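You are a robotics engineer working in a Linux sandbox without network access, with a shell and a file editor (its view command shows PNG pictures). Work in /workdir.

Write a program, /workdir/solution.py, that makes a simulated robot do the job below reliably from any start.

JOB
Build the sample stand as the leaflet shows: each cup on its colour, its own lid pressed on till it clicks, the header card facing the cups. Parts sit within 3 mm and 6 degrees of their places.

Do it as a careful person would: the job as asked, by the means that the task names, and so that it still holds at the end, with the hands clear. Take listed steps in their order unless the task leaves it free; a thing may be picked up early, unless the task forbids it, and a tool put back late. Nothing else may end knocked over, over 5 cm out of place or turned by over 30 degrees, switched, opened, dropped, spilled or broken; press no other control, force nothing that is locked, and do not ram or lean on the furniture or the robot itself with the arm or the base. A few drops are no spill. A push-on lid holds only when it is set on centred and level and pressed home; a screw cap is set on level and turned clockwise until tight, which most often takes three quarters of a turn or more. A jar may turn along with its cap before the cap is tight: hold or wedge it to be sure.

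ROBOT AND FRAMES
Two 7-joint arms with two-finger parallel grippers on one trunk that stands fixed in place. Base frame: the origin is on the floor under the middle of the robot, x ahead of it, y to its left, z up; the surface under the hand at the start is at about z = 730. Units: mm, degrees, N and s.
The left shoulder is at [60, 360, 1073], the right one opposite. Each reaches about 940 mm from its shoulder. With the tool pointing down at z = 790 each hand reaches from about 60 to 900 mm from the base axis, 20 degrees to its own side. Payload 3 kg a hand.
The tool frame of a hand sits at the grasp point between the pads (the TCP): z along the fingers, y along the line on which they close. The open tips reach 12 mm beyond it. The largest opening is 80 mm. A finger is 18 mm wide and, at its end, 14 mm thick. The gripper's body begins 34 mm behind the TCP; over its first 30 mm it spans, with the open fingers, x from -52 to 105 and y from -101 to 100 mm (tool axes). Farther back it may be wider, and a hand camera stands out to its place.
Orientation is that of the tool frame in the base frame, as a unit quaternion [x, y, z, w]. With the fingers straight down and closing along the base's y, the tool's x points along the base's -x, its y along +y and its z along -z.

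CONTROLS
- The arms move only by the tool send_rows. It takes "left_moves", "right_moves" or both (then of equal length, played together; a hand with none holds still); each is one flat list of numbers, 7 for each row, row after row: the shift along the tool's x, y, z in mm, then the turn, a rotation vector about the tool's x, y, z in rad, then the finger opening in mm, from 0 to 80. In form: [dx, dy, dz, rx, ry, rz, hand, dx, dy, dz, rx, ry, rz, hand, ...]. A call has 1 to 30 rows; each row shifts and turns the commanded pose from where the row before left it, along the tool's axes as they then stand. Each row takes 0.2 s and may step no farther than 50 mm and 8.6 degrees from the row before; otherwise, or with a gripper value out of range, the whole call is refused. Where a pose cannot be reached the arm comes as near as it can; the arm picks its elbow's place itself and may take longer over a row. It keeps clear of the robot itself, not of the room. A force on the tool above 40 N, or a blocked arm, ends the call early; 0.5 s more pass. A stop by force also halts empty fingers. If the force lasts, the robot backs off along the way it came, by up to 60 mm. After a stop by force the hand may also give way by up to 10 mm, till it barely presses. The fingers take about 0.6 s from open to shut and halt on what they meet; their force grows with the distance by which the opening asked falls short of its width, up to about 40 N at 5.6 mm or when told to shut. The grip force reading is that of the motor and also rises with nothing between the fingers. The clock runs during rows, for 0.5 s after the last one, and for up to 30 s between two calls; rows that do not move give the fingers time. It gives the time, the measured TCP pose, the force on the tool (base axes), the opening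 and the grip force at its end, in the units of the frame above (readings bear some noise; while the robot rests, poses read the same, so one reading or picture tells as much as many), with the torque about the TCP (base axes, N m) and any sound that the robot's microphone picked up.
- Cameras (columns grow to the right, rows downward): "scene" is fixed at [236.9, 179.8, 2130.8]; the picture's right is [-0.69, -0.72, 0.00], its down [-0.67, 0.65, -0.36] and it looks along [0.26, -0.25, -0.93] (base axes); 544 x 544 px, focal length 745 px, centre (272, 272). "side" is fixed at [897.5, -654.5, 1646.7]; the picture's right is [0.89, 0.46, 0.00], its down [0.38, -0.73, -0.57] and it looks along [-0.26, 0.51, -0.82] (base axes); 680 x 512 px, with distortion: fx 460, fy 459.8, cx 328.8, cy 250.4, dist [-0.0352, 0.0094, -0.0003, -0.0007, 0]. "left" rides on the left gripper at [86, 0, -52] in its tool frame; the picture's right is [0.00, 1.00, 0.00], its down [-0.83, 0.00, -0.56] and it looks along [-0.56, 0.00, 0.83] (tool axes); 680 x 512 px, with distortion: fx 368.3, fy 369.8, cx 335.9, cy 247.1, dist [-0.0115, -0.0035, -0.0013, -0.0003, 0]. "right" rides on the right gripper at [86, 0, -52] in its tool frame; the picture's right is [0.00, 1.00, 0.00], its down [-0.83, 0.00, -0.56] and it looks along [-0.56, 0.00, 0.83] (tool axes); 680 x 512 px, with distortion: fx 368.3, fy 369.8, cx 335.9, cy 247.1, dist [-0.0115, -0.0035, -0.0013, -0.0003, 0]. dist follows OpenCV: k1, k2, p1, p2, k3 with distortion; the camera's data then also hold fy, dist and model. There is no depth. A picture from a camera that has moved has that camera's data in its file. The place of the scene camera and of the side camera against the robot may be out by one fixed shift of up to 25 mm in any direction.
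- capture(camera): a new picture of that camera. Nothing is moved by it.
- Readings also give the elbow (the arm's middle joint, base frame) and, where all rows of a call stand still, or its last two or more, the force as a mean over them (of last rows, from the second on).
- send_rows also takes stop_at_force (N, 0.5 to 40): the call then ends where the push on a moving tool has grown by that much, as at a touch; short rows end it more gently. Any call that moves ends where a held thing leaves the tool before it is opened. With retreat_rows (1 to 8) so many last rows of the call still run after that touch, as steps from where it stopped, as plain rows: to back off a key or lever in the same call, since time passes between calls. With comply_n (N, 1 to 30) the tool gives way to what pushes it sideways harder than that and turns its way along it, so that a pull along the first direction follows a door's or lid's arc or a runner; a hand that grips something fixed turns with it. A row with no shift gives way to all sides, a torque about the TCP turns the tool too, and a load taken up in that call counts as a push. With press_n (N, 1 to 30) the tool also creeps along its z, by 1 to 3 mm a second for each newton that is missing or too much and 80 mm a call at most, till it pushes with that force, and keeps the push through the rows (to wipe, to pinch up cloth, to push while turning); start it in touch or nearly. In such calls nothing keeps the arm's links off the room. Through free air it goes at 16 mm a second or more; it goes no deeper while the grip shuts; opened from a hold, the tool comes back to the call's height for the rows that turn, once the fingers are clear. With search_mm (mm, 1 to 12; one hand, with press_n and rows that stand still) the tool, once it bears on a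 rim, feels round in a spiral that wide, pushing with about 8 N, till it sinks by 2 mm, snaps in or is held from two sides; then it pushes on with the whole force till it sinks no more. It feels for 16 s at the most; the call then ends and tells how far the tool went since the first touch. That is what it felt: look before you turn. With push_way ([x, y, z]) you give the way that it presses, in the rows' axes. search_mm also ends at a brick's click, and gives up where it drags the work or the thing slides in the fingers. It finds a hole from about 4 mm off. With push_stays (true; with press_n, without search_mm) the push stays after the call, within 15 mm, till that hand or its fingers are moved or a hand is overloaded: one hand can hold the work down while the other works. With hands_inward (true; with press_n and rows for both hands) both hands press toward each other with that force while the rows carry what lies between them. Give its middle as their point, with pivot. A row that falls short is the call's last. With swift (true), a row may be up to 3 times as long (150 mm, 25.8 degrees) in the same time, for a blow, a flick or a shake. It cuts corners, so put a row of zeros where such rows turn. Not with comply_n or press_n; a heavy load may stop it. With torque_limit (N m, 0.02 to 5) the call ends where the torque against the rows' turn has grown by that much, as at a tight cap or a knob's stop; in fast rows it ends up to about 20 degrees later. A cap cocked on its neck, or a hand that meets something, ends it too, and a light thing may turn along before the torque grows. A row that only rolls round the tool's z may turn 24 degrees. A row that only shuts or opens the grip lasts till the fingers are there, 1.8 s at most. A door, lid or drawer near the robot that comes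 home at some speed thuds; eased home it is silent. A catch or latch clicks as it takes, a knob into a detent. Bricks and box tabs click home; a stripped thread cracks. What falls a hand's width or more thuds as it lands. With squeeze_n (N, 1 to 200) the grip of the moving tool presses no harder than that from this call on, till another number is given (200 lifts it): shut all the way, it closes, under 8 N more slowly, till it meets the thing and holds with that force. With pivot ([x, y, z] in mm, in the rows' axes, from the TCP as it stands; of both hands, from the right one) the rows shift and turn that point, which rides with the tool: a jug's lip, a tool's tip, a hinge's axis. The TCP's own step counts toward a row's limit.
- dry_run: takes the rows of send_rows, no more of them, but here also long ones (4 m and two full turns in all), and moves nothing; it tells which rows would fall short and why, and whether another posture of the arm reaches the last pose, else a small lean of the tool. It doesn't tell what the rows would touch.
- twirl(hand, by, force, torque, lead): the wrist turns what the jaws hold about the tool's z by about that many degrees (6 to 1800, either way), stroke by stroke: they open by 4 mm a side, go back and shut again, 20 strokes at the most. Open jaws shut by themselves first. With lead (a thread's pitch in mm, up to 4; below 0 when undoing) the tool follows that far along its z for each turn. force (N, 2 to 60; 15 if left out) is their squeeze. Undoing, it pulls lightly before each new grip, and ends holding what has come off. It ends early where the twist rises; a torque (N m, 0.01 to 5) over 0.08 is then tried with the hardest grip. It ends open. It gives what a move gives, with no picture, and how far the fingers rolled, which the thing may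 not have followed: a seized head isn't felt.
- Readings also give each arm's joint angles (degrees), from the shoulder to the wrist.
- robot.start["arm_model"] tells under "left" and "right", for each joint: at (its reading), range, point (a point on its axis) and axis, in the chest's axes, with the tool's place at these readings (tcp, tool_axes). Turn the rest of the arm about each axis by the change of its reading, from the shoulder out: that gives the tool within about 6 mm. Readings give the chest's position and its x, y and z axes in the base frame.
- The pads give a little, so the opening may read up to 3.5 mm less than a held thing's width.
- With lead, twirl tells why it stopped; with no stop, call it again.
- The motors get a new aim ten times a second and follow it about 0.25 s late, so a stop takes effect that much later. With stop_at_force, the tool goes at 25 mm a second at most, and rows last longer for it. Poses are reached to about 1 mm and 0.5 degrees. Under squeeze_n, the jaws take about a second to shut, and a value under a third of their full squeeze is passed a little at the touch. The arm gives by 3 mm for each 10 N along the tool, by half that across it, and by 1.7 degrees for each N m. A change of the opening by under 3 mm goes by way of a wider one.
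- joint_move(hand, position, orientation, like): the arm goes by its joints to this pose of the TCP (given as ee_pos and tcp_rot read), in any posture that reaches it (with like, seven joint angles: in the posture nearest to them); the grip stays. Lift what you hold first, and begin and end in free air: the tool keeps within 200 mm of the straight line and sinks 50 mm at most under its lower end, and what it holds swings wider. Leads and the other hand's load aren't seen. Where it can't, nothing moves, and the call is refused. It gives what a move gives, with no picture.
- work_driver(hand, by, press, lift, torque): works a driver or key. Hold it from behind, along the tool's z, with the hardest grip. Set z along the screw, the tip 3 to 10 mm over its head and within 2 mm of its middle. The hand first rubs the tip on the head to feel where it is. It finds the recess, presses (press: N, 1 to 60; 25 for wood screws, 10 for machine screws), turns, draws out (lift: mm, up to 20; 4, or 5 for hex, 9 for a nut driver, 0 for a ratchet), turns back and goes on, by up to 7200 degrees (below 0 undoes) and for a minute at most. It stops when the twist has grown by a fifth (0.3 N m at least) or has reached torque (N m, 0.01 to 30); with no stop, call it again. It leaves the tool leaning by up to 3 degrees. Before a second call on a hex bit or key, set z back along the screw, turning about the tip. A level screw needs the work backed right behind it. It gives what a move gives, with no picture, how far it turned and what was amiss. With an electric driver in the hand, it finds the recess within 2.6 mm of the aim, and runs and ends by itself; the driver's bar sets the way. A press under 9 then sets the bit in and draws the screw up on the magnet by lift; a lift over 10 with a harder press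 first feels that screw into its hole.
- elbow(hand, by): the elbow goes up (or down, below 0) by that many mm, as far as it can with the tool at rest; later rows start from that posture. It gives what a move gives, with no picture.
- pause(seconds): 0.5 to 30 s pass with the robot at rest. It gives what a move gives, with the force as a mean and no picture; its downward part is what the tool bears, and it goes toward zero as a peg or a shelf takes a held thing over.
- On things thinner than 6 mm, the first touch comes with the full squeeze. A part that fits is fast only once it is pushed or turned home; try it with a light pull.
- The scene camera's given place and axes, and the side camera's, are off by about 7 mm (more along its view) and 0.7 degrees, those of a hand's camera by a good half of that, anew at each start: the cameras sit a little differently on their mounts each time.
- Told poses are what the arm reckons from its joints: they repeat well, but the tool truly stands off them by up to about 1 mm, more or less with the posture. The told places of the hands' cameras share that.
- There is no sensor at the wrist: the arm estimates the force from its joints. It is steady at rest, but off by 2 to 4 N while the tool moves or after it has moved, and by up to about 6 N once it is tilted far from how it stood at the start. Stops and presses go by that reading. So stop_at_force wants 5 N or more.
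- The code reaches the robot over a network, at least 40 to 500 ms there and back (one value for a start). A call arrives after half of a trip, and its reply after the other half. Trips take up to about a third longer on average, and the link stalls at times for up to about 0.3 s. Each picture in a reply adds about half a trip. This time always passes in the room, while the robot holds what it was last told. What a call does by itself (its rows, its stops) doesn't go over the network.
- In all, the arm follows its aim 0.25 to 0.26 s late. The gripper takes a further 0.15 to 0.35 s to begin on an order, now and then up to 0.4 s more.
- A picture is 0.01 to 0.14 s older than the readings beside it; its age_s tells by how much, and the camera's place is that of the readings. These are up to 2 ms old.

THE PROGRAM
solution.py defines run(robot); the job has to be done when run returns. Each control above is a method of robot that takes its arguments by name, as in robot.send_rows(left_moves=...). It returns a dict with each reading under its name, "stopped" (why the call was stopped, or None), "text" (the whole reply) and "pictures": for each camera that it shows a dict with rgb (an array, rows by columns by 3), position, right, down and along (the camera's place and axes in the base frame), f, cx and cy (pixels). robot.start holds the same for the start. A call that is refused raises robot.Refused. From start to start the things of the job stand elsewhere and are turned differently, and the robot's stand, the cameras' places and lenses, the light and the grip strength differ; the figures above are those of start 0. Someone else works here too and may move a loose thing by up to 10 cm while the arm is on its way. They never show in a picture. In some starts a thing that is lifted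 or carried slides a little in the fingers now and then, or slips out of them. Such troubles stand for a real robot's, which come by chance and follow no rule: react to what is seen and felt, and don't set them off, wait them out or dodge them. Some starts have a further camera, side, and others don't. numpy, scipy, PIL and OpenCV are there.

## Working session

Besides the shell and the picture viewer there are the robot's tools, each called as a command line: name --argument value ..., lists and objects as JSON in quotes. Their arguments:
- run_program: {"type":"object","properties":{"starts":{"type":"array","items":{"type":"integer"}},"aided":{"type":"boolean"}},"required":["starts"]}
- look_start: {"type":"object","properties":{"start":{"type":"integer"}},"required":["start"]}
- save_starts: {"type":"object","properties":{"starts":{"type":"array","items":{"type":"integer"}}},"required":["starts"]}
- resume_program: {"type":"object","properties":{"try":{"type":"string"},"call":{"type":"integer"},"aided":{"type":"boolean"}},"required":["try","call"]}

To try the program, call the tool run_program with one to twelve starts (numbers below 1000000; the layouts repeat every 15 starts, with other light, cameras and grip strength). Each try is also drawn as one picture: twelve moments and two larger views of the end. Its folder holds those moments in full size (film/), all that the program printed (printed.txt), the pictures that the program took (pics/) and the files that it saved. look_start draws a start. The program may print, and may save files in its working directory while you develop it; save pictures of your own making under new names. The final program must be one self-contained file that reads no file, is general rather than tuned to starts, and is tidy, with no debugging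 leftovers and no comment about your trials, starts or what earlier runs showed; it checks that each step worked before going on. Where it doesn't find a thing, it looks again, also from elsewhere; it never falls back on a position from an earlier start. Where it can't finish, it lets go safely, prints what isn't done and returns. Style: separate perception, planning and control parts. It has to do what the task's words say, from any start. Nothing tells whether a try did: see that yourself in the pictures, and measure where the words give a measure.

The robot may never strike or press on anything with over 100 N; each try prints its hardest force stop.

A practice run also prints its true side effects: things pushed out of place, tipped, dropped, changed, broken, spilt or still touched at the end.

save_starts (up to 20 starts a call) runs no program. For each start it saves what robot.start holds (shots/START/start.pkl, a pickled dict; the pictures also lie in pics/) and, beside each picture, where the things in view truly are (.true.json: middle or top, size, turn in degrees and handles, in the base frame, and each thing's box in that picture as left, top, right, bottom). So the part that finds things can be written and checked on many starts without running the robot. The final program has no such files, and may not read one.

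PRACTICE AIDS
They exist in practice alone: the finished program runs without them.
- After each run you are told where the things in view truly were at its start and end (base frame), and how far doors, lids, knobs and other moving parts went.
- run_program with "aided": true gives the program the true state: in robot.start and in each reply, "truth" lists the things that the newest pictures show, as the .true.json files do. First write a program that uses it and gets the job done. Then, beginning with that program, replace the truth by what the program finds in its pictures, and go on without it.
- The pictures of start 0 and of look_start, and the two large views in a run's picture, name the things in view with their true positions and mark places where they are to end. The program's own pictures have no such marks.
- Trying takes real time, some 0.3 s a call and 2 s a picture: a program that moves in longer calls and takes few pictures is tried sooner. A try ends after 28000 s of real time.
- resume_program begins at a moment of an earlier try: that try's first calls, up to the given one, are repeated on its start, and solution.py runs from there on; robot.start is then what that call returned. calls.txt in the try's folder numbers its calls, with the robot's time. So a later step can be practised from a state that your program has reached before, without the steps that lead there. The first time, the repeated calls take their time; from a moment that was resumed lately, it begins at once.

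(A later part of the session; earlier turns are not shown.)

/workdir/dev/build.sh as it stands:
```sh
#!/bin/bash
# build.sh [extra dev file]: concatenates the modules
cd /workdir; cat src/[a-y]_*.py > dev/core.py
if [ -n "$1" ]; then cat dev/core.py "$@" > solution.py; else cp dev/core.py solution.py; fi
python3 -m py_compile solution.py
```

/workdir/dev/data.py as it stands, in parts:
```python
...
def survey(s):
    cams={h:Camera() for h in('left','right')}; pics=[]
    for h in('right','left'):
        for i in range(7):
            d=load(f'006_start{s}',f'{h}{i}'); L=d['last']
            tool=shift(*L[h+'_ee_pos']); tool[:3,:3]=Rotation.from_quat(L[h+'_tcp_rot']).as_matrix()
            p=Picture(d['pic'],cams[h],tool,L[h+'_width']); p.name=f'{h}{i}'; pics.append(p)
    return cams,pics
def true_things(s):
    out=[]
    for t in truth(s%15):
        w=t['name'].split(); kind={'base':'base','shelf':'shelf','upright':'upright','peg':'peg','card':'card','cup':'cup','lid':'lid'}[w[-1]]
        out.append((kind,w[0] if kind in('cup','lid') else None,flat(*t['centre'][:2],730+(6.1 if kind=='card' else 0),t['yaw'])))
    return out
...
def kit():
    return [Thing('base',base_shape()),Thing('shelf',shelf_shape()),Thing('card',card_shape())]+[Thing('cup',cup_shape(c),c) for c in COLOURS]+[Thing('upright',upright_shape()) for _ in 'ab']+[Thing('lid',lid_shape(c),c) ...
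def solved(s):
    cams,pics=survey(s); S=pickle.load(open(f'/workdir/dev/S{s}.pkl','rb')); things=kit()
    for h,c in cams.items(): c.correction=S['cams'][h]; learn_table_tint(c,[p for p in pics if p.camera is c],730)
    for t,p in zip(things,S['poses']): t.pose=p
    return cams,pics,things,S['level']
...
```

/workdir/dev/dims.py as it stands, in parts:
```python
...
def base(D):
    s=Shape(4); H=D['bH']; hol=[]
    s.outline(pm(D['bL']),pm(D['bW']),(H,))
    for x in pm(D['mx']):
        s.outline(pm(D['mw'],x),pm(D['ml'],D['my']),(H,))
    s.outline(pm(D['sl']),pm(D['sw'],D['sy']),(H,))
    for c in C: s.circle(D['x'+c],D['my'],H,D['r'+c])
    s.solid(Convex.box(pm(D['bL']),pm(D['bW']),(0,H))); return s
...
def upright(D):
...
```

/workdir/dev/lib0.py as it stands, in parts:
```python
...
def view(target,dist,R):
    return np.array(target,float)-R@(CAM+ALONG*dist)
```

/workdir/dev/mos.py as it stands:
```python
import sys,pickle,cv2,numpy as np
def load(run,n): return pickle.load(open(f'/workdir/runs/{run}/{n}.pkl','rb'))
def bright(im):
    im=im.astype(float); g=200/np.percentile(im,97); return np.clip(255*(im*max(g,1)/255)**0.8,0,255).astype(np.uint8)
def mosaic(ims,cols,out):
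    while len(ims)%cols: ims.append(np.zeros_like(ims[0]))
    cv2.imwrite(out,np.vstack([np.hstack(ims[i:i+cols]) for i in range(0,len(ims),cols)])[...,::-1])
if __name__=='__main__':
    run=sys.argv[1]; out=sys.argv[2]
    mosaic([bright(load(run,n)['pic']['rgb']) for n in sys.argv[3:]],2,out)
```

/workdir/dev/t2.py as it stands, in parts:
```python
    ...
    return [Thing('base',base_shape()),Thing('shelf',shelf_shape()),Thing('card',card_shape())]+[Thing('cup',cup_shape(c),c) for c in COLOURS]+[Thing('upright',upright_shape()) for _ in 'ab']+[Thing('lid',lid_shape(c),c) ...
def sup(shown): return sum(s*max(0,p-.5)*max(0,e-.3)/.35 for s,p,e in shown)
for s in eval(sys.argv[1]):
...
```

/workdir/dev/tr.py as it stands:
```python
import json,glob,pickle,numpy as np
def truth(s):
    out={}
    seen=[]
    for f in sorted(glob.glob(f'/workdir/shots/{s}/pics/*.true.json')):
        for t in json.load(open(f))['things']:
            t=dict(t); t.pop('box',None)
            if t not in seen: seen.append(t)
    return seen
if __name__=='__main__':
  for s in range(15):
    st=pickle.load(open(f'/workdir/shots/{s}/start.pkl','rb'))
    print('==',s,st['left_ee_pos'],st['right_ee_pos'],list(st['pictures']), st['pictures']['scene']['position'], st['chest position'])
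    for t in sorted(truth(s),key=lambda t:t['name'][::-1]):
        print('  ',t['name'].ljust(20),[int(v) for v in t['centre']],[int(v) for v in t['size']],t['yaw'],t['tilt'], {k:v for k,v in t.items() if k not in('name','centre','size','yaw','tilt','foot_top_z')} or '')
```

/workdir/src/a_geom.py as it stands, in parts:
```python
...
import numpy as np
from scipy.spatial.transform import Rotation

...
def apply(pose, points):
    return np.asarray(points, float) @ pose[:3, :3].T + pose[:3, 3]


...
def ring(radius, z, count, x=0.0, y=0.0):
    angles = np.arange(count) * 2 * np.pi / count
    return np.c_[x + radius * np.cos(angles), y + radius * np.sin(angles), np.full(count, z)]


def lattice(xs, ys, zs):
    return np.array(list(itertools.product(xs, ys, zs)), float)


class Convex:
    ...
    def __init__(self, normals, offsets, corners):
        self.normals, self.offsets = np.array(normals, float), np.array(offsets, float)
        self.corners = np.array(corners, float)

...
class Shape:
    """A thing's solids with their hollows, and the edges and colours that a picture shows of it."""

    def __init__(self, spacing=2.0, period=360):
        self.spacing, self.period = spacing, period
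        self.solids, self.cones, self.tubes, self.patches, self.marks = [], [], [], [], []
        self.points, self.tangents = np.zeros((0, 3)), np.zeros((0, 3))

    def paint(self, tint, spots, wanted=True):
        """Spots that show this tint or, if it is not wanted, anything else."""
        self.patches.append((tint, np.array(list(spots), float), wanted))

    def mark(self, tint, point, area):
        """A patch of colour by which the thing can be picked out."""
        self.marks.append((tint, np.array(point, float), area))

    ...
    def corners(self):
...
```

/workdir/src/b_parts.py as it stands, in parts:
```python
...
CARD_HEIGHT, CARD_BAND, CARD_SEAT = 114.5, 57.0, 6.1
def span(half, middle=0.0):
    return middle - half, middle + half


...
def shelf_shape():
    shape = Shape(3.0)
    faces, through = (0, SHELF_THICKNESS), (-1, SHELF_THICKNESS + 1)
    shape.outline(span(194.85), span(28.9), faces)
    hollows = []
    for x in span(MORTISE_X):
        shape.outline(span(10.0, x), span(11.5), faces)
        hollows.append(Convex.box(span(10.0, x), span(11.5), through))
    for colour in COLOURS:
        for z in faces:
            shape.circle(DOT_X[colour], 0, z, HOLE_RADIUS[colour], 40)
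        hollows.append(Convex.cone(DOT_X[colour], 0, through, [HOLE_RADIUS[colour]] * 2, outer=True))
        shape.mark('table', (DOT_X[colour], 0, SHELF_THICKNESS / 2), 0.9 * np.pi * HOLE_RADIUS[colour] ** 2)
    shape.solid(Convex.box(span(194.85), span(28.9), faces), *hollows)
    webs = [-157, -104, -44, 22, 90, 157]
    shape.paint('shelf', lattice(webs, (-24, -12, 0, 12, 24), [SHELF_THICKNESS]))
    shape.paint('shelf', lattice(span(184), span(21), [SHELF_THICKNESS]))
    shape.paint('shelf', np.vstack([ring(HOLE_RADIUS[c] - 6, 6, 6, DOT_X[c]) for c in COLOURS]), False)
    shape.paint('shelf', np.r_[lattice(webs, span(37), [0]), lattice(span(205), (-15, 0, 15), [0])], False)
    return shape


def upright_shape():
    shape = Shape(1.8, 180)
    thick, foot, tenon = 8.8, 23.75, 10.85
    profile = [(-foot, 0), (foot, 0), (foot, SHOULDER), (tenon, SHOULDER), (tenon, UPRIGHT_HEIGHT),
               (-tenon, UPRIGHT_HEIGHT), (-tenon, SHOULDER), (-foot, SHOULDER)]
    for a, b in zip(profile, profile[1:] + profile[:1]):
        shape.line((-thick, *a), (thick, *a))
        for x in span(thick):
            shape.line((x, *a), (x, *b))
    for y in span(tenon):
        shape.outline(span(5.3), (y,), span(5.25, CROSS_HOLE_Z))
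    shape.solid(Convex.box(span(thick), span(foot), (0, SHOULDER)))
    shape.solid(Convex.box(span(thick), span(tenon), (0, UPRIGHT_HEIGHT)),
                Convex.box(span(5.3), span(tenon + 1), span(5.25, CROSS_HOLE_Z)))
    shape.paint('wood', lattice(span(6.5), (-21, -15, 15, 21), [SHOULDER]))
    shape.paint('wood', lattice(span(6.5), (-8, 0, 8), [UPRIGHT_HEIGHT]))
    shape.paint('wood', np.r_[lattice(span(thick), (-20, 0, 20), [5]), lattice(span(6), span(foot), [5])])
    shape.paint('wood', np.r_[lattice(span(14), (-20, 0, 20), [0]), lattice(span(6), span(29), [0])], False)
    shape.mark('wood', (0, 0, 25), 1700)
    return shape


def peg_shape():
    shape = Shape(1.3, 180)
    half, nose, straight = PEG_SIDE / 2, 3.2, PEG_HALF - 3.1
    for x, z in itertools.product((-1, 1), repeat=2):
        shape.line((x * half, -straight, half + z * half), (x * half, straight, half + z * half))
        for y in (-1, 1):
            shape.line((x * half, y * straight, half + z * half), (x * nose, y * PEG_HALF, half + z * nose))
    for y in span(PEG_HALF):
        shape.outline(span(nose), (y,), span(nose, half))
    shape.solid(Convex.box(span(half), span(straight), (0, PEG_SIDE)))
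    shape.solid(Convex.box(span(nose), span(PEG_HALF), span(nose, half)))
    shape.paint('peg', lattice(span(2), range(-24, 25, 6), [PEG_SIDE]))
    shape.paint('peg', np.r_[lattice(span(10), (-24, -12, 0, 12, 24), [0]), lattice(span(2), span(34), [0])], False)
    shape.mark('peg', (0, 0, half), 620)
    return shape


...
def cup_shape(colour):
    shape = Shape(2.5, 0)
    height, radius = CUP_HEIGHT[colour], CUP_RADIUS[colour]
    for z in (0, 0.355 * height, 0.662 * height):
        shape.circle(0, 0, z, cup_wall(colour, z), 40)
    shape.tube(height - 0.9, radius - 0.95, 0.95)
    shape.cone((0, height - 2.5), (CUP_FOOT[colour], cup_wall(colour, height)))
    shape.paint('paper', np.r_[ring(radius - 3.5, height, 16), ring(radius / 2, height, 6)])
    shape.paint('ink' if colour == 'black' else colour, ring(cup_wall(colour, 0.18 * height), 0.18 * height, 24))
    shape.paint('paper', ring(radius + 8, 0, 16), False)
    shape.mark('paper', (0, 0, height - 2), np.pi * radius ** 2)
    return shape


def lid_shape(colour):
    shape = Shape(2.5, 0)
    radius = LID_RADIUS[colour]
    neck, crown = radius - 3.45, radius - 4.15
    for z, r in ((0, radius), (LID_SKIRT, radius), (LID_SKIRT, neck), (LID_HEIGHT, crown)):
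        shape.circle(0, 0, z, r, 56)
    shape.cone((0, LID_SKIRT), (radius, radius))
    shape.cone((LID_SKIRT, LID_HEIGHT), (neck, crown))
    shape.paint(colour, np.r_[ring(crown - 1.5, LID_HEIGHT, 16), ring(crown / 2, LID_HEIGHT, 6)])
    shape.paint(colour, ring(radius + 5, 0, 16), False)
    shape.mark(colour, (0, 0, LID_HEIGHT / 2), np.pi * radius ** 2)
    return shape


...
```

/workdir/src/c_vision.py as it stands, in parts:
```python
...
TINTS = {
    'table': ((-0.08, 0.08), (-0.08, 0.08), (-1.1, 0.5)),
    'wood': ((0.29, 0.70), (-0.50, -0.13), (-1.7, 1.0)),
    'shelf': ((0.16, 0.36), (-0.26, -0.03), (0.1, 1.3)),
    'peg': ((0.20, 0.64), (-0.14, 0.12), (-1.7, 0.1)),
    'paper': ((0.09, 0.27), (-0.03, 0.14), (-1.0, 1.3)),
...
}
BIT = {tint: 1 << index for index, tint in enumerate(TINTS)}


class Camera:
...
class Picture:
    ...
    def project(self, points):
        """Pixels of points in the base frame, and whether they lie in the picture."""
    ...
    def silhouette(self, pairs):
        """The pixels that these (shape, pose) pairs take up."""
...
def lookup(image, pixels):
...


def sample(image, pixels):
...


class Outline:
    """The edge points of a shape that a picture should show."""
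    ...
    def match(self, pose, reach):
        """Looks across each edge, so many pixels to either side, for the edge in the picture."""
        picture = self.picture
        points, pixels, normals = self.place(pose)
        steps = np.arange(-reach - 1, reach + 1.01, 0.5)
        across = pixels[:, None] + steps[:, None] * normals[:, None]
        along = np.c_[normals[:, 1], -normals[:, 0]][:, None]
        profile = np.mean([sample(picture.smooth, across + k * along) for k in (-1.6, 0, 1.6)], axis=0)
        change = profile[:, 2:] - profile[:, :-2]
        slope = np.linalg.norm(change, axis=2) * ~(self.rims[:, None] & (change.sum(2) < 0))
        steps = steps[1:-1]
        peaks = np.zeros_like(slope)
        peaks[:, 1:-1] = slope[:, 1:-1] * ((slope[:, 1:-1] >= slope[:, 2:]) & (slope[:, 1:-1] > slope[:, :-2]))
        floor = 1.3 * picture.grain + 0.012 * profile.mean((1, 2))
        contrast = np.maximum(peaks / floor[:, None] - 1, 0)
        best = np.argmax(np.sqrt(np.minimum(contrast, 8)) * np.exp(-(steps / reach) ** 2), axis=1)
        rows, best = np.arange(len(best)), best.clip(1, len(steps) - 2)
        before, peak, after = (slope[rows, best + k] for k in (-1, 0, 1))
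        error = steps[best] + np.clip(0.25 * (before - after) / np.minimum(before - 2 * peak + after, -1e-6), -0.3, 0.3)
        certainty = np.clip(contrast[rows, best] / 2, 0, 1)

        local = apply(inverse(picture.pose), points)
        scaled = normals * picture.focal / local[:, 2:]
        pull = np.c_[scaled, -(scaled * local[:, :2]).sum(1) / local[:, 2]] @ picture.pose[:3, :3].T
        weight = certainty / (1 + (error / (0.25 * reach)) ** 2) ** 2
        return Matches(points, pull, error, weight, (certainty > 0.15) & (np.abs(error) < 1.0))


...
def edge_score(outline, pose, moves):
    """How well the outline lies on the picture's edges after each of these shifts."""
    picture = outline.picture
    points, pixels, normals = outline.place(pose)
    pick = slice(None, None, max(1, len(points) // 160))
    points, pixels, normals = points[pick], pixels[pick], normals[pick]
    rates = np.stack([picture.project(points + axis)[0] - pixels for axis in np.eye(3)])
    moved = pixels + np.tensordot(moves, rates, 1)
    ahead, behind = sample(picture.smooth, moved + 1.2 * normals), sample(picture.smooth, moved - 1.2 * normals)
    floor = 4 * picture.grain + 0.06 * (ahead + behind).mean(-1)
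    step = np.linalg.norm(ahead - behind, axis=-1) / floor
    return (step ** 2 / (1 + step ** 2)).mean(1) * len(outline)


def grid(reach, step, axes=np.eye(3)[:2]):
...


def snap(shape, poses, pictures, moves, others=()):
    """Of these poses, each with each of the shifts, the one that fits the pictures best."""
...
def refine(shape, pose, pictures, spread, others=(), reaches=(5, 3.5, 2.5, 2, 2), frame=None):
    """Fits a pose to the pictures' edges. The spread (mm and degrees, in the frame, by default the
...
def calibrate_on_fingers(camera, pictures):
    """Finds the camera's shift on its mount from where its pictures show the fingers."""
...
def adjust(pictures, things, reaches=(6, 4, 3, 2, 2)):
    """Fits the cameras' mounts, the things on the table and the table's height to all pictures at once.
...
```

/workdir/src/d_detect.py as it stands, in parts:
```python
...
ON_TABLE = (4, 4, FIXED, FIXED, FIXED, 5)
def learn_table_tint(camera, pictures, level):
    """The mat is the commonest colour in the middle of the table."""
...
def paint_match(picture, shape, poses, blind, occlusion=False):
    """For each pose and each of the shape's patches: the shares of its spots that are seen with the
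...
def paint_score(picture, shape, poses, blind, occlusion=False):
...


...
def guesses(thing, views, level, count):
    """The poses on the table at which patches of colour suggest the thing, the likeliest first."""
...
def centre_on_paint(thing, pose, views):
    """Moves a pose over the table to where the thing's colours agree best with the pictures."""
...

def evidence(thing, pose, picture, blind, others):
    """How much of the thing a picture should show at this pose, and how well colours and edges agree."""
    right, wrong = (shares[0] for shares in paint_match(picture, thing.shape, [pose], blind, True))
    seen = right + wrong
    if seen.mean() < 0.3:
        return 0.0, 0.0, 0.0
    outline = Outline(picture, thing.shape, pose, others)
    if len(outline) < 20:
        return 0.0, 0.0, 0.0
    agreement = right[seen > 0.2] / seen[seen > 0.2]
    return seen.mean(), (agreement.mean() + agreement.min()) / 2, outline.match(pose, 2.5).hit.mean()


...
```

```bash
cd /workdir; python3 - <<'E'
p='src/c_vision.py'; s=open(p).read()
s=s.replace("(change.sum(2) < 0)","(change.sum(2) > 0)")
s=s.replace("'table': ((-0.08, 0.08), (-0.08, 0.08), (-1.1, 0.5)),","'table': ((-0.08, 0.10), (-0.09, 0.08), (-1.3, 0.5)),")
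open(p,'w').write(s)
p='src/b_parts.py'; s=open(p).read()
s=s.replace("shape.paint('wood', np.r_[lattice(span(14), (-20, 0, 20), [0]), lattice(span(6), span(29), [0])], False)","shape.paint('table', np.r_[lattice(span(15), (-20, 0, 20), [0]), lattice(span(6), span(30), [0])])")
s=s.replace("shape.paint('peg', np.r_[lattice(span(10), (-24, -12, 0, 12, 24), [0]), lattice(span(2), span(34), [0])], False)","shape.paint('table', np.r_[lattice(span(11), (-24, -12, 0, 12, 24), [0]), lattice(span(2), span(34), [0])])")
s=s.replace("shape.paint('paper', ring(radius + 8, 0, 16), False)","shape.paint('table', ring(radius + 8, 0, 16))")
s=s.replace("shape.paint(colour, ring(radius + 5, 0, 16), False)","shape.paint('table', ring(radius + 6, 0, 16))")
open(p,'w').write(s)
E
dev/build.sh; cd dev; sed -i 's/max(0,p-.5)\*max(0,e-.3)\/.35/max(0,p-.6)*max(0,e-.35)\/.26/' t2.py; (python3 t2.py '[0,1,2,3,4]' > o1.txt &  python3 t2.py '[6,7,10,11,14]' > o2.txt; wait); cat o1.txt o2.txt | sed 's/([0-2]\.[0-9], -\?[01]\.\?[0-9]\?) //g'
```

```text
== 0
shelf 3.00 (10.2, -180.0) 0.66 | card 2.15 | yellow cu 2.63 | green cup 2.78 | red cup 2.30 | blue cup 2.88 (149.1, 0) 0.06 | black cup 1.82 | upright 3.01 2.42 (22.1, -74.5) 0.04 | upright 2.42 | yellow li 2.64 | green lid 1.74 (7.6, 0) 0.25 | red lid 2.47 | blue lid 2.51 | black lid [ 538. -461.] 1.69 | peg 3.33 3.07 | peg 3.07 | 18.7
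729.63 20.7
== 1
shelf 2.93 (9.0, -179.9) 0.53 | card 1.56 | yellow cu 1.52 | green cup 2.90 (390.0, 0) 0.06 | red cup 2.03 | blue cup 1.17 | black cup 0.23 | upright 2.94 2.41 (404.3, -20.3) 0.06 | upright 2.41 (404.3, -20.3) 0.06 | yellow li 2.36 | green lid 3.05 | red lid 2.23 | blue lid 2.29 | black lid [ 761. -299.] 3.34 | peg 3.57 2.88 | peg 2.88 | 17.9
729.64 20.5
== 2
shelf 2.71 (9.5, -179.7) 0.71 | card 2.28 | yellow cu 1.80 | green cup 1.74 (209.5, 0) 0.07 | red cup 0.98 (381.1, 0) 0.02 | blue cup 1.65 | black cup 2.89 | upright 2.91 2.90 (540.2, -52.6) 0.22 | upright 2.90 (540.2, -52.6) 0.22 | yellow li 1.98 | green lid 1.19 (8.6, 0) 0.20 | red lid 2.14 | blue lid 2.23 | black lid [ 393. -225.] 2.10 | peg 3.55 3.49 | peg 3.49 | 17.1
729.34 19.7
== 3
shelf 2.82 (8.9, 180.0) 0.46 | card 2.20 | yellow cu 3.18 (372.5, 0) 0.03 | green cup 2.33 | red cup 3.05 (228.4, 0) 0.09 | blue cup 2.55 | black cup 2.38 | upright 2.96 1.74 (613.8, -83.3) 0.12 | upright 1.74 (613.8, -83.3) 0.12 | yellow li 2.04 | green lid 1.90 | red lid (3.9, 0) 0.15 | blue lid 2.31 | black lid [ 530. -289.] 2.90 | peg 3.61 3.42 | peg 3.42 | 16.7
729.84 19.0
== 4
shelf 2.87 (8.6, 179.6) 0.44 | card 2.63 | yellow cu 1.93 (117.1, 0) 0.02 | green cup 3.45 | red cup 2.68 (139.1, 0) 0.10 | blue cup 2.32 | black cup 2.09 | upright 3.09 2.26 | upright 2.28 | yellow li 2.78 | green lid 2.32 | red lid 1.81 | blue lid 2.16 | black lid [ 490. -385.] 2.26 | peg 1.71 1.62 | peg 1.62 | 17.4
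729.84 19.9
== 6
shelf 2.78 (8.8, -179.9) 0.51 | card 2.82 | yellow cu 2.72 | green cup 2.25 (111.7, 0) 0.04 | red cup 2.15 | blue cup 3.08 (166.6, 0) 0.07 | black cup 1.28 | upright 2.19 2.14 (393.0, 12.0) 0.19 | upright 2.14 (393.0, 12.0) 0.19 (365.4, 3.4) 0.06 | yellow li 2.51 | green lid 2.16 | red lid 1.92 | blue lid 2.52 | black lid [ 423. -351.] 2.00 [ 431. -345.] 0.18 | peg 2.66 1.29 | peg 1.29 | 18.4
729.36 21.1
== 7
shelf 2.26 (9.1, 179.9) 0.58 | card 2.06 | yellow cu 2.96 | green cup 2.96 (307.5, 0) 0.13 | red cup 2.20 | blue cup 1.34 | black cup 1.64 | upright 2.54 1.98 (311.5, -66.0) 0.07 | upright 1.98 (311.5, -66.0) 0.07 | yellow li 2.01 | green lid 1.95 | red lid 0.51 | blue lid 1.70 | black lid [ 743. -313.] 3.24 | peg 3.52 1.33 | peg 1.33 | 16.4
729.17 18.7
== 10
shelf 1.93 | card 1.49 (6.2, 1.0) 0.40 | yellow cu 1.27 | green cup 1.86 | red cup 2.92 | blue cup 1.92 (284.2, 0) 0.05 | black cup 2.02 | upright 2.46 1.79 (163.0, -0.6) 0.04 | upright 1.79 (135.2, -1.2) 0.18 (163.0, -0.6) 0.04 | yellow li 1.98 | green lid 1.31 | red lid 2.18 (225.9, 0) 0.02 | blue lid 2.09 | black lid [ 431. -334.] 2.02 | peg 2.55 2.19 | peg 2.19 | 17.7
729.71 19.7
== 11
shelf 2.77 (8.4, 179.8) 0.38 | card 2.82 | yellow cu 2.60 | green cup 0.48 | red cup 2.48 | blue cup 1.40 (132.8, 0) 0.23 | black cup 2.41 | upright 3.46 2.30 (419.3, -12.4) 0.10 | upright 2.30 (419.3, -12.4) 0.10 | yellow li 1.12 | green lid 1.77 | red lid 0.82 | blue lid 1.78 | black lid [ 734. -291.] 3.08 | peg 2.59 2.45 | peg 2.45 (142.5, -61.1) 0.19 | 17.4
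729.5 19.4
== 14
shelf 3.04 (9.3, 179.7) 0.49 | card 0.84 | yellow cu 1.94 | green cup 1.97 | red cup 0.21 | blue cup 2.12 | black cup 2.44 | upright 2.99 2.86 (182.1, 48.8) 0.11 | upright 2.86 (182.1, 48.8) 0.11 | yellow li 2.49 | green lid 2.74 | red lid 2.24 | blue lid 1.98 | black lid [ 529. -397.] 2.31 | peg 3.60 3.47 | peg 3.47 | 16.4
729.88 18.9
```

```bash
cd /workdir; python3 - <<'E'
p='src/d_detect.py'; s=open(p).read()
i=s.index('def evidence(')
s=s[:i]+'''def support(thing, pose, picture, blind, others):
    """From 0 to 1: how well a picture bears out this pose, by colours and by edges."""
    right, wrong = (shares[0] for shares in paint_match(picture, thing.shape, [pose], blind, True))
    seen = right + wrong
    outline = Outline(picture, thing.shape, pose, others)
    if seen.mean() < 0.3 or len(outline) < 20:
        return 0.0
    colours = right[seen > 0.2] / seen[seen > 0.2]
    edges = outline.match(pose, 2.5).hit.mean()
    return seen.mean() * np.clip(((colours.mean() + colours.min()) / 2 - 0.6) / 0.35, 0, 1) * np.clip((edges - 0.35) / 0.5, 0, 1)


def known(things, itself=None):
    return [(t.shape, t.pose) for t in things if t is not itself and t.pose is not None]


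def views_of(pictures, others):
    """Each picture with the pixels that the fingers or other things take up."""
    return [(picture, picture.silhouette([(picture.fingers, picture.hand), *others])) for picture in pictures]


def examine(thing, pose, views, others):
    """Fits a rough pose on the table to the nearest views. Returns their support and the pose."""
    views = [(p, blind) for p, blind in views if paint_score(p, thing.shape, [pose], blind, True)[0] > 0.15]
    views = sorted(views, key=lambda view: np.linalg.norm(view[0].eye - pose[:3, 3]))[:4]
    pictures = [picture for picture, _ in views]
    pose = snap(thing.shape, [pose], pictures, grid(4.8, 0.8), others)
    pose = refine(thing.shape, pose, pictures, ON_TABLE, others, (3.5, 3, 2.5, 2)).pose
    return sum(support(thing, pose, p, blind, others) for p, blind in views), pose


def find(thing, pictures, things, level):
    """The pose on the table that the pictures support best, and that support."""
    others = known(things, thing)
    views = views_of(pictures, others)
    found = [examine(thing, centre_on_paint(thing, pose, views), views, others)
             for pose in guesses(thing, views, level + thing.shape.stand, 4)]
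    return max(found, key=lambda entry: entry[0], default=(0.0, None))
'''
open(p,'w').write(s)
p='src/a_geom.py'; s=open(p).read()
s=s.replace('''    def __init__(self, spacing=2.0, period=360):
        self.spacing, self.period = spacing, period
''','''    def __init__(self, spacing=2.0, period=360, stand=0.0):
        self.spacing, self.period, self.stand = spacing, period, stand
''')
open(p,'w').write(s)
p='src/b_parts.py'; s=open(p).read()
s=s.replace('''-y."""
    shape = Shape(3.0)''','''-y."""
    shape = Shape(3.0, stand=CARD_SEAT)''')
open(p,'w').write(s)
p='src/c_vision.py'; s=open(p).read()
s=s.replace("points, pixels, normals = points[pick], pixels[pick], normals[pick]","points, pixels, normals, rims = points[pick], pixels[pick], normals[pick], outline.rims[pick]")
s=s.replace("step = np.linalg.norm(ahead - behind, axis=-1) / floor","step = np.linalg.norm(ahead - behind, axis=-1) / floor * ~(rims & ((ahead - behind).sum(-1) > 0))")
open(p,'w').write(s)
E
dev/build.sh; cd dev; cat > t2.py <<'E'
from data import *
import time,sys
for s in eval(sys.argv[1]):
    cams,pics=survey(s); t=time.time()
    for c in cams.values():
        P=[p for p in pics if p.camera is c]; calibrate_on_fingers(c,P[:3]); learn_table_tint(c,P,730)
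    things=kit(); base=things[0]; level=730
    sp,base.pose=find(base,pics,[],730)
    level+=adjust(pics,[base],(10,8,6,4,3,2)); print('==',s,round(sp,1),end=' ')
    for th in things[1:]:
        sp,th.pose=find(th,pics,things,level)
        TT=[x[2] for x in true_things(s) if x[0]==th.kind and (x[1] or '')==th.colour]
        d=min([np.linalg.norm((T-th.pose)[:3,3]) for T in TT],default=0)
        print(th.colour[:3]+th.kind[:3],round(sp,1),f'E{d:.1f}' if d>2 else '',end=' ')
    level+=adjust(pics,things); print(round(level,2),round(time.time()-t,1))
    pickle.dump(dict(level=level,cams={h:c.correction for h,c in cams.items()},poses=[t.pose for t in things]),open(f'S{s}.pkl','wb'))
E
(python3 t2.py '[0,1,2,3,4]' > o1.txt &  python3 t2.py '[6,7,10,11,14]' > o2.txt; wait); cat o1.txt o2.txt
```

```text
== 0 1.4 she 3.3  car 2.5  yelcup 3.2  grecup 3.3  redcup 3.0  blucup 3.7  blacup 2.8  upr 3.8  upr 3.2  yellid 3.4  grelid 2.6  redlid 3.3  blulid 3.1  blalid 2.2  peg 3.7  peg 3.4  729.63 20.9
== 1 1.8 she 3.4  car 2.1  yelcup 1.8  grecup 3.7  redcup 3.0  blucup 1.7  blacup 2.4  upr 3.5  upr 2.7  yellid 3.1  grelid 3.8  redlid 3.0  blulid 3.0  blalid 4.0  peg 3.9  peg 3.3  729.65 22.3
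== 2 1.9 she 3.2  car 2.8  yelcup 2.8  grecup 2.2  redcup 1.1  blucup 2.4  blacup 3.4  upr 3.6  upr 3.5  yellid 3.1  grelid 2.0  redlid 2.8  blulid 2.9  blalid 2.9  peg 4.0  peg 3.9  729.35 19.0
== 3 3.3 she 3.2  car 2.7  yelcup 3.8  grecup 2.8  redcup 3.5  blucup 3.1  blacup 4.0  upr 3.5  upr 2.3  yellid 2.7  grelid 2.6  redlid 1.4  blulid 3.1  blalid 3.7  peg 3.9  peg 3.6  729.83 19.8
== 4 1.7 she 3.4  car 3.1  yelcup 2.5  grecup 4.0  redcup 3.4  blucup 2.8  blacup 2.5  upr 3.8  upr 2.7  yellid 3.5  grelid 3.2  redlid 2.5  blulid 2.6  blalid 3.0  peg 1.9  peg 1.8  729.84 21.9
== 6 1.4 she 3.4  car 3.4  yelcup 3.8  grecup 3.1  redcup 2.8  blucup 3.6  blacup 1.6  upr 2.8  upr 2.7  yellid 3.2  grelid 3.0  redlid 2.4  blulid 3.4  blalid 2.6  peg 3.1  peg 1.5  729.36 19.9
== 7 3.0 she 2.9  car 2.6 E2.1 yelcup 3.9  grecup 3.5  redcup 2.6  blucup 1.8  blacup 2.1  upr 3.0  upr 2.9  yellid 2.7  grelid 2.4  redlid 2.8  blulid 1.9  blalid 4.0  peg 3.9  peg 1.9  729.18 19.7
== 10 1.4 she 2.7  car 1.7  yelcup 2.0  grecup 2.6  redcup 3.9  blucup 2.9  blacup 2.7  upr 2.8  upr 2.6  yellid 2.4  grelid 1.7  redlid 2.8  blulid 2.6  blalid 2.5  peg 3.0  peg 2.4  729.72 22.2
== 11 2.7 she 3.2  car 3.3  yelcup 3.3  grecup 3.6  redcup 2.7  blucup 1.7  blacup 2.8  upr 3.9  upr 2.8  yellid 3.6  grelid 2.5  redlid 2.3  blulid 2.6  blalid 3.9  peg 2.8  peg 2.7  729.49 21.1
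== 14 2.0 she 3.4  car 1.1  yelcup 2.5  grecup 3.2  redcup 0.4  blucup 2.6  blacup 3.1  upr 3.7  upr 3.6  yellid 3.0  grelid 3.8  redlid 3.1  blulid 2.8  blalid 3.1  peg 4.0  peg 3.8  729.87 20.3
```

```bash
cd /workdir/dev; python3 - <<'E'
from data import *
for s in (0,4,6,14,10):
    cams,pics,things,level=solved(s); p=pics[10]; out=[]
    for name,pts,q in (('beige',lattice(range(600,700,10),range(570,600,10),[730]),pics[10]),('beige',lattice(range(400,480,10),range(570,600,10),[730]),pics[7]),('wall',lattice([1010],range(400,500,10),range(760,800,10)),pics[10]),('leaf',lattice([846],range(-20,60,5),[737]),pics[9])):
        u,ok=q.project(pts); h=sample(q.hues,u[ok])-q.camera.table_tint
        if len(h): print(s,name,np.median(h,0),h.std(0),end=' ')
    print()
E
cat > t5.py <<'E'
from data import *
import time
def carve(pictures,things,level):
    xs,ys=np.arange(200,1060,8.),np.arange(-720,720,8.)
    floor=lattice(xs,ys,[level]); heights=np.arange(0,300,10.)
    filled=np.ones((len(heights),len(floor)),bool)
    for p in pictures:
        bare=(p.tints&(BIT['table']|BIT['pale'])>0)|p.silhouette(known(things))
        bare=cv2.morphologyEx(bare.astype(np.uint8),cv2.MORPH_CLOSE,np.ones((3,3),np.uint8))
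        bare=(cv2.erode(bare,np.ones((5,5),np.uint8))>0)&~p.silhouette([(p.fingers,p.hand)])
        for k,h in enumerate(heights):
            i=np.flatnonzero(filled[k]); u,ok=p.project(floor[i]+[0,0,h]); filled[k,i[ok&lookup(bare,u)]]=False
    return (np.cumprod(filled,0).sum(0)*10.).reshape(len(xs),len(ys))
ims=[]
for s in (0,6,7,14):
    cams,pics,things,level=solved(s); t=time.time(); H=carve(pics,things,level); print(time.time()-t)
    im=cv2.applyColorMap(np.clip(H*255/200,0,255).astype(np.uint8),cv2.COLORMAP_TURBO)[...,::-1]; im[H==0]=0
    im=cv2.resize(im,None,fx=5,fy=5,interpolation=cv2.INTER_NEAREST)
    for th in things:
        c=apply(th.pose,th.shape.corners()); u=np.c_[(c[:,1]+724)/8*5,(c[:,0]-196)/8*5].astype(np.int32); cv2.polylines(im,[cv2.convexHull(u)],True,(255,255,255),1)
    ims.append(im[::-1,::-1])
mosaic(ims,2,'a.png')
E
python3 t5.py
```

```text
0 beige [ 0.24 -0.05  0.26] [0.01 0.03 0.17] 0 beige [ 0.36 -0.12 -1.4 ] [0.03 0.05 0.19] 0 wall [ 0.1   0.1  -0.08] [0.01 0.01 0.16] 0 leaf [0.18 0.05 0.42] [0.02 0.03 0.16] 
4 beige [ 0.23 -0.04  0.07] [0.02 0.05 0.38] 4 beige [ 0.33 -0.07 -1.27] [0.03 0.03 0.24] 4 wall [0.09 0.11 0.01] [0.01 0.01 0.15] 4 leaf [0.18 0.05 0.47] [0.   0.   0.03] 
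6 beige [ 0.23 -0.05  0.08] [0.03 0.06 0.39] 6 beige [ 0.34 -0.06 -1.22] [0.03 0.03 0.25] 6 wall [0.09 0.11 0.06] [0.01 0.01 0.14] 6 leaf [0.19 0.05 0.42] [0.   0.   0.03] 
14 beige [ 0.23 -0.04  0.06] [0.02 0.05 0.41] 14 beige [ 0.32 -0.07 -1.27] [0.03 0.06 0.23] 14 wall [ 0.09  0.11 -0.07] [0.   0.01 0.15] 14 leaf [ 0.34 -0.17 -0.38] [0.15 0.17 0.2 ] 
10 beige [ 0.23 -0.05  0.27] [0.   0.   0.01] 10 beige [ 0.33 -0.08 -1.17] [0.03 0.04 0.21] 10 wall [ 0.07  0.12 -0.01] [0.01 0.   0.13] 10 leaf [0.18 0.06 0.37] [0.   0.   0.05] 
1.0936393737792969
1.0526378154754639
1.0510547161102295
1.0478730201721191
```

View /workdir/dev/a.png

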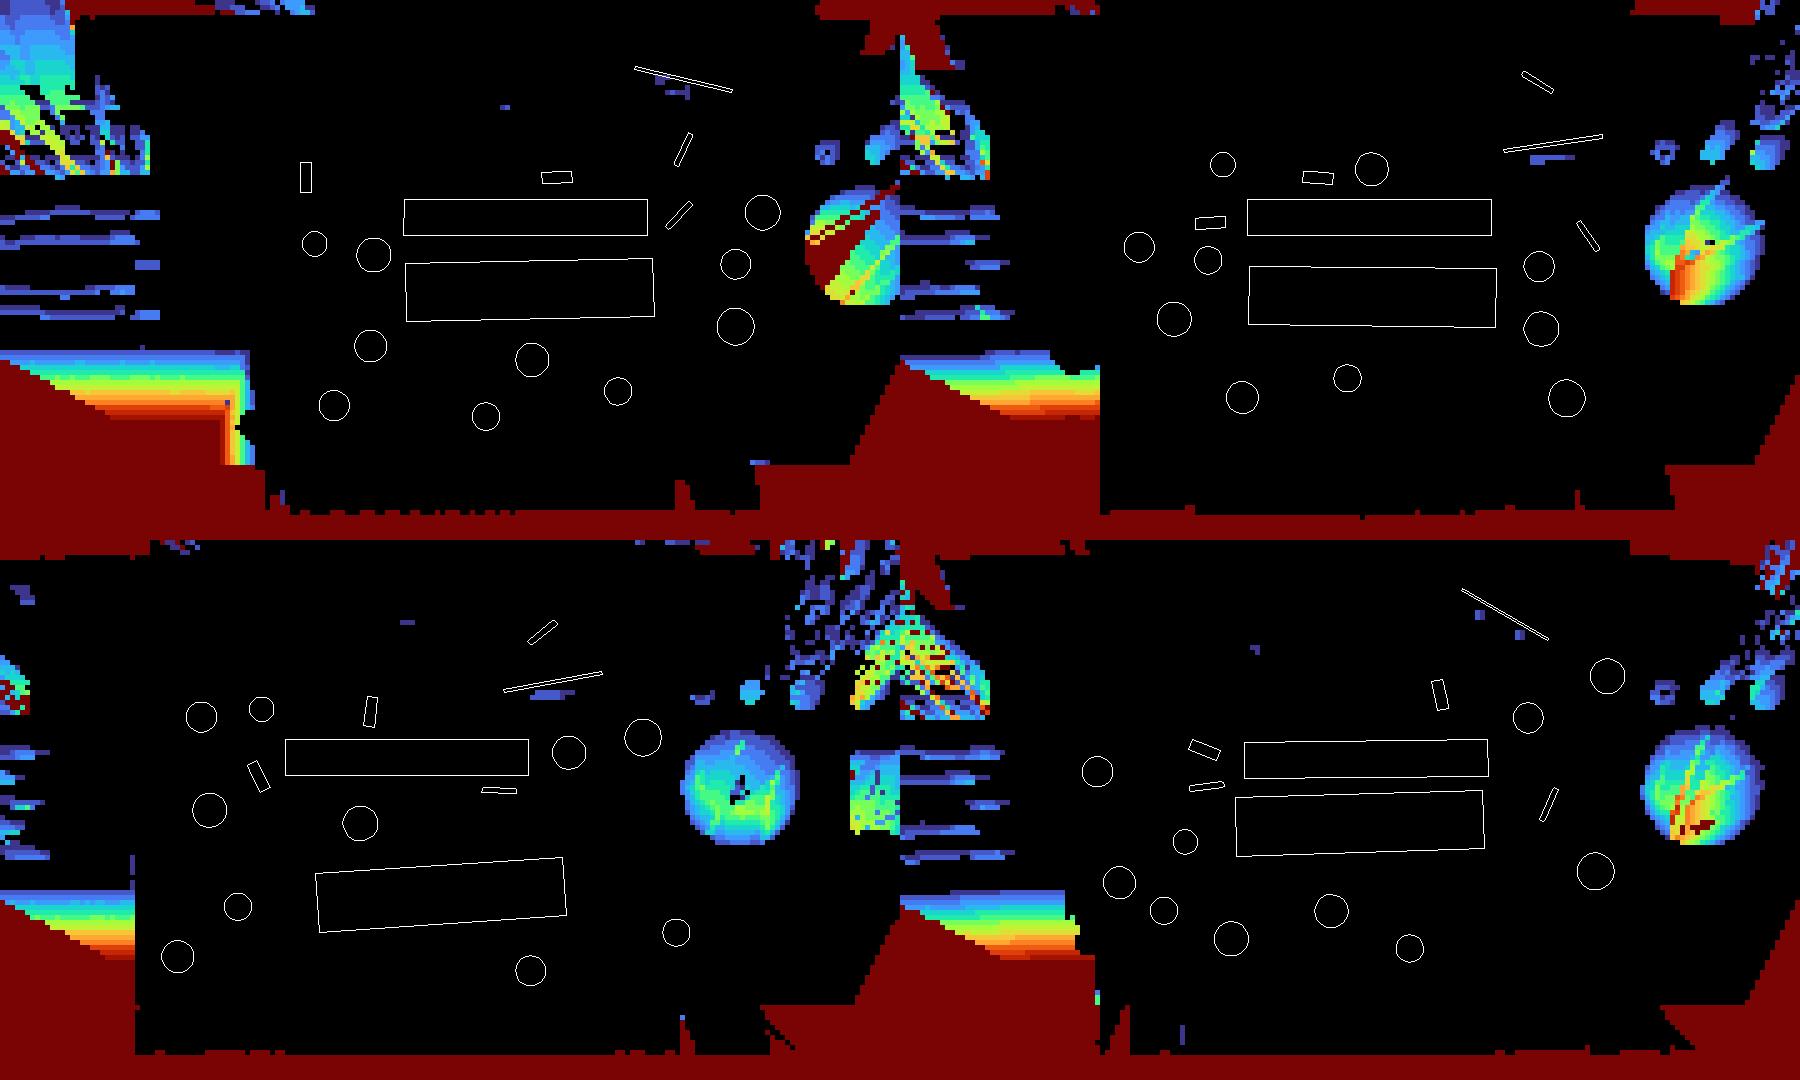

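```bash
cd /workdir; python3 - <<'E'
p='src/c_vision.py'; s=open(p).read()
s=s.replace("""    'table': ((-0.08, 0.10), (-0.09, 0.08), (-1.3, 0.5)),
""","""    'mat': ((-0.06, 0.055), (-0.07, 0.055), (-1.3, 0.5)),
    'shaded mat': ((-0.08, 0.10), (-0.09, 0.08), (-1.3, 0.5)),
    'side table': ((0.19, 0.27), (-0.085, -0.01), (-0.5, 0.7)),
""").replace("""for index, tint in enumerate(TINTS)}
""","""for index, tint in enumerate(TINTS)}
BIT['table'] = BIT['shaded mat'] | BIT['side table']
""")
open(p,'w').write(s)
p='src/b_parts.py'; s=open(p).read()
s=s.replace("shape.mark('table',","shape.mark('shaded mat',")
open(p,'w').write(s)
p='src/a_geom.py'; s=open(p).read()
s=s.replace("from scipy.spatial","from scipy import ndimage\nfrom scipy.spatial")
open(p,'w').write(s)
E
cat >> src/d_detect.py <<'E'


class Surroundings:
    """All that stands about besides the parts (leaflet, wall, the neighbours' things), as a height map.
    Space is free where a picture shows the bare table or a part behind it."""

    CELL = 8.0

    def __init__(self, pictures, things, level):
        self.origin = np.array([200.0, -760.0, level])
        count = np.array([112, 190, 42])
        floor = self.origin + self.CELL * lattice(range(count[0]), range(count[1]), [0])
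        filled = np.ones((count[2], len(floor)), bool)
        for picture in pictures:
            bare = (picture.tints & (BIT['mat'] | BIT['side table']) > 0) | picture.silhouette(known(things))
            bare = cv2.morphologyEx(bare.astype(np.uint8), cv2.MORPH_CLOSE, np.ones((3, 3), np.uint8))
            bare = (cv2.erode(bare, np.ones((5, 5), np.uint8)) > 0) & ~picture.silhouette([(picture.fingers, picture.hand)])
            for layer, cells in enumerate(filled):
                open_cells = np.flatnonzero(cells)
                pixels, inside = picture.project(floor[open_cells] + [0, 0, layer * self.CELL])
                cells[open_cells[inside & lookup(bare, pixels)]] = False
        self.heights = self.CELL * np.cumprod(filled, axis=0).sum(0).reshape(count[:2])
        self._limit_heights()
        solid = self.CELL * np.arange(count[2]) < self.heights[..., None]
        self.room = self.CELL * (ndimage.distance_transform_edt(~solid) - 0.5)

    def _limit_heights(self):
        """Things rise no more steeply from their front than a leaflet does; only the wall is upright."""
        free = ndimage.binary_opening(self.heights == 0, np.ones((2, 2)))
        rows = np.arange(len(free))[:, None]
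        front = np.maximum.accumulate(np.where(free, rows, -1), axis=0)
        self.heights = np.where(front < 0, 0.0, np.minimum(self.heights, 10 + 1.8 * self.CELL * (rows - front)))
        wall = np.flatnonzero(free.sum(1) > 8).max() + 1
        self.heights[wall:] = np.inf

    def distance(self, points):
        cells = (points - self.origin) / self.CELL
        return ndimage.map_coordinates(self.room, cells.T, order=1, mode='nearest')
E
dev/build.sh; cd dev; cat > t5.py <<'E'
from data import *
import time
ims=[]
for s in (0,6,7,14):
    cams,pics,things,level=solved(s); t=time.time(); S=Surroundings(pics,things,level); H=S.heights; print(time.time()-t, 200+8*np.isinf(H[:,0]).argmax())
    im=cv2.applyColorMap(np.clip(H*255/300,0,255).astype(np.uint8),cv2.COLORMAP_TURBO)[...,::-1]; im[H==0]=0
    im=cv2.resize(im,None,fx=4,fy=4,interpolation=cv2.INTER_NEAREST)
    for th in things:
        c=apply(th.pose,th.shape.corners()); u=np.c_[(c[:,1]+764)/8*4,(c[:,0]-196)/8*4].astype(np.int32); cv2.polylines(im,[cv2.convexHull(u)],True,(255,255,255),1)
    ims.append(im[::-1,::-1])
ims+= [cv2.resize(bright(load('004_start8',n)['pic']['rgb']),ims[0].shape[1::-1]) for n in('hand0','hand2')]
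mosaic(ims,2,'a.png')
E
python3 t5.py
```

```text
1.4882137775421143 200
1.3795452117919922 200
1.426412582397461 200
1.2969684600830078 200
```

View /workdir/dev/a.png

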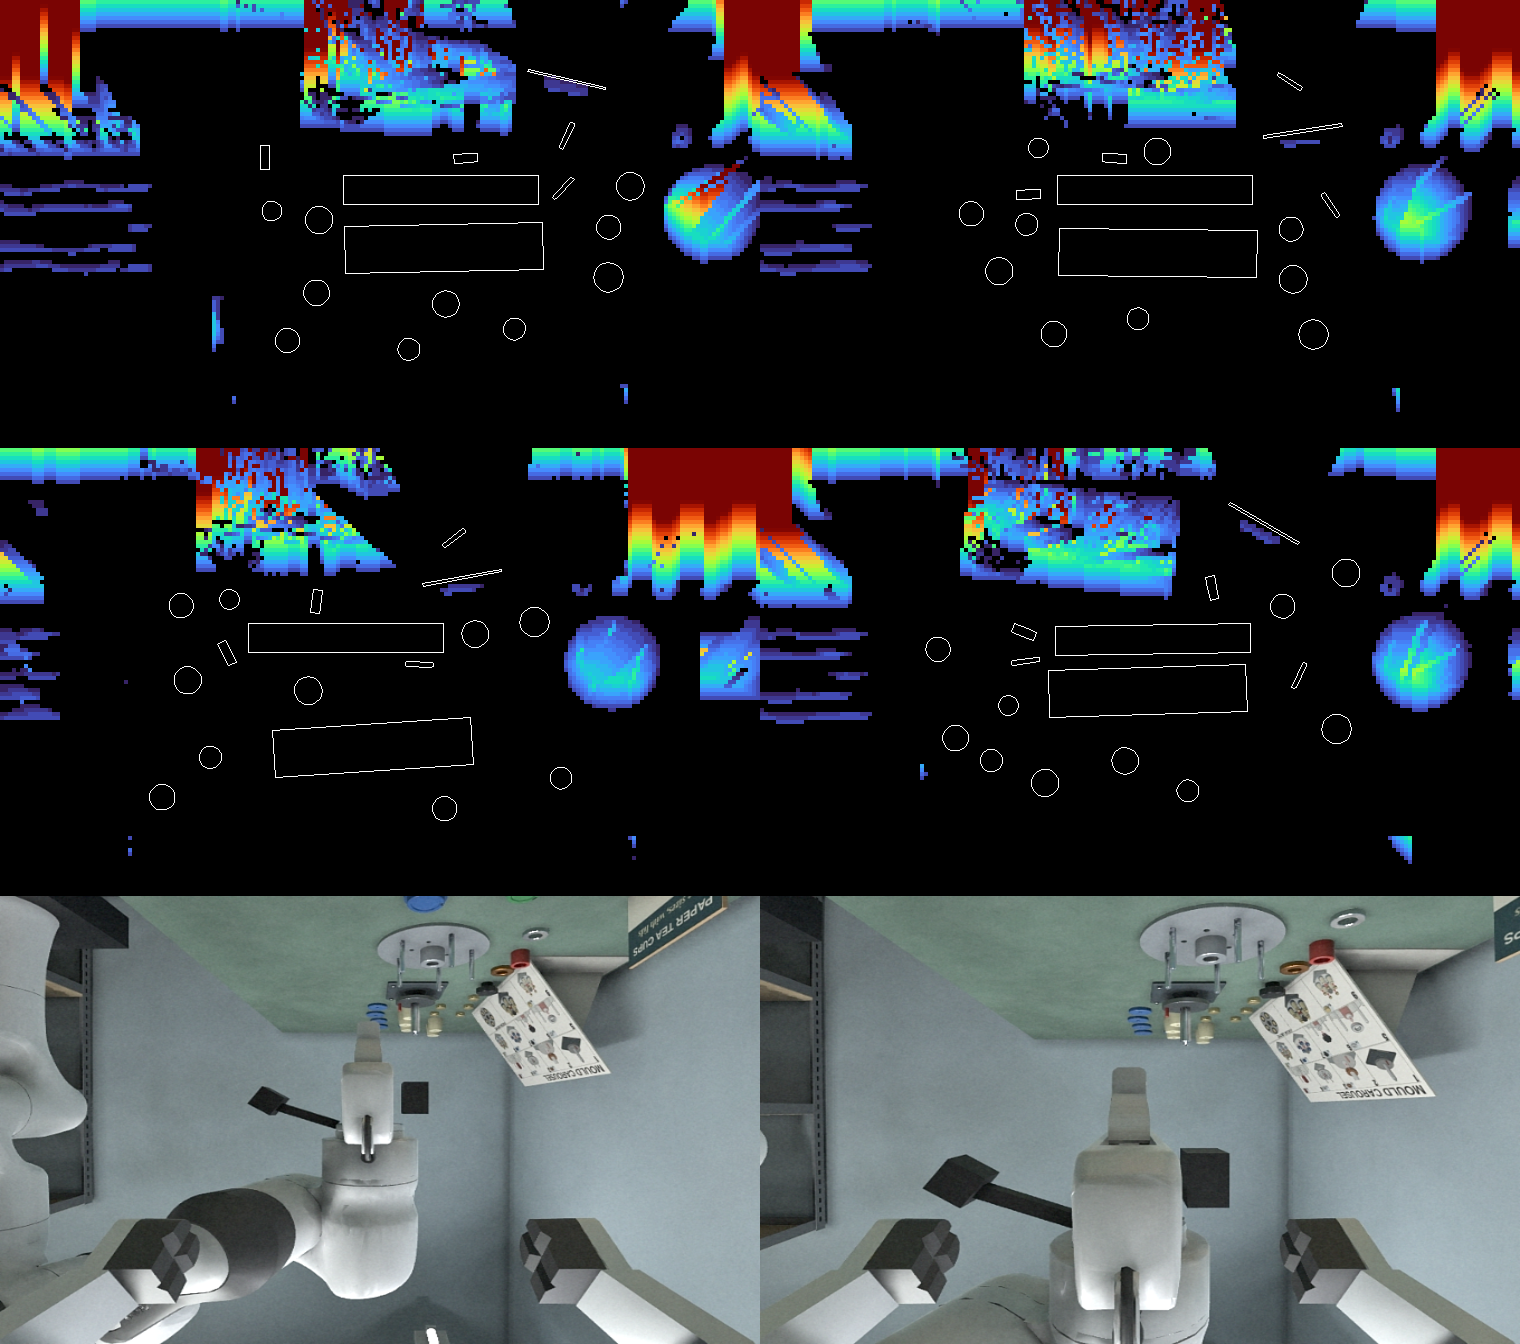

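```bash
cd /workdir; python3 - <<'E'
p='src/d_detect.py'; s=open(p).read()
i=s.index("        for picture in pictures:\n            bare ="); j=s.index("        self.heights = self.CELL * np.cumprod")
s=s[:i]+'''        for picture in pictures:
            sight = self._free_sight(picture, things)
            for layer, cells in enumerate(filled):
                open_cells = np.flatnonzero(cells)
                points = floor[open_cells] + [0, 0, layer * self.CELL]
                pixels, inside = picture.project(points)
                cells[open_cells[inside & (np.linalg.norm(points - picture.eye, axis=1) < lookup(sight, pixels))]] = False
'''+s[j:]
s=s.replace('''    def _limit_heights(self):''','''    @staticmethod
    def _free_sight(picture, things):
        """For each pixel, how far its ray is known to meet none of the surroundings."""
        sight = np.where(picture.tints & (BIT['mat'] | BIT['side table']) > 0, 750, 0).astype(np.float32)
        for thing in things:
            if thing.pose is not None:
                behind = 40 if thing.kind == 'card' else thing.radius + 20
                sight[picture.silhouette([(thing.shape, thing.pose)])] = np.linalg.norm(thing.middle - picture.eye) + behind
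        sight = cv2.erode(cv2.dilate(sight, np.ones((3, 3))), np.ones((7, 7)))
        _, labels, stats, _ = cv2.connectedComponentsWithStats((sight > 0).astype(np.uint8))
        sight[(stats[labels, cv2.CC_STAT_AREA] < 0.04 * sight.size) | picture.silhouette([(picture.fingers, picture.hand)])] = 0
        return sight

    def _limit_heights(self):''')
s=s.replace("wall = np.flatnonzero(free.sum(1) > 8).max() + 1","wall = np.flatnonzero(free.sum(1) > 20).max() + 1")
open(p,'w').write(s)
E
dev/build.sh; cd dev; sed -i "s/('hand0','hand2')/('hand1','hand3')/" t5.py; python3 t5.py
```

```text
2.337319850921631 1040
2.2400314807891846 1040
2.2202889919281006 1040
2.26816463470459 1040
```

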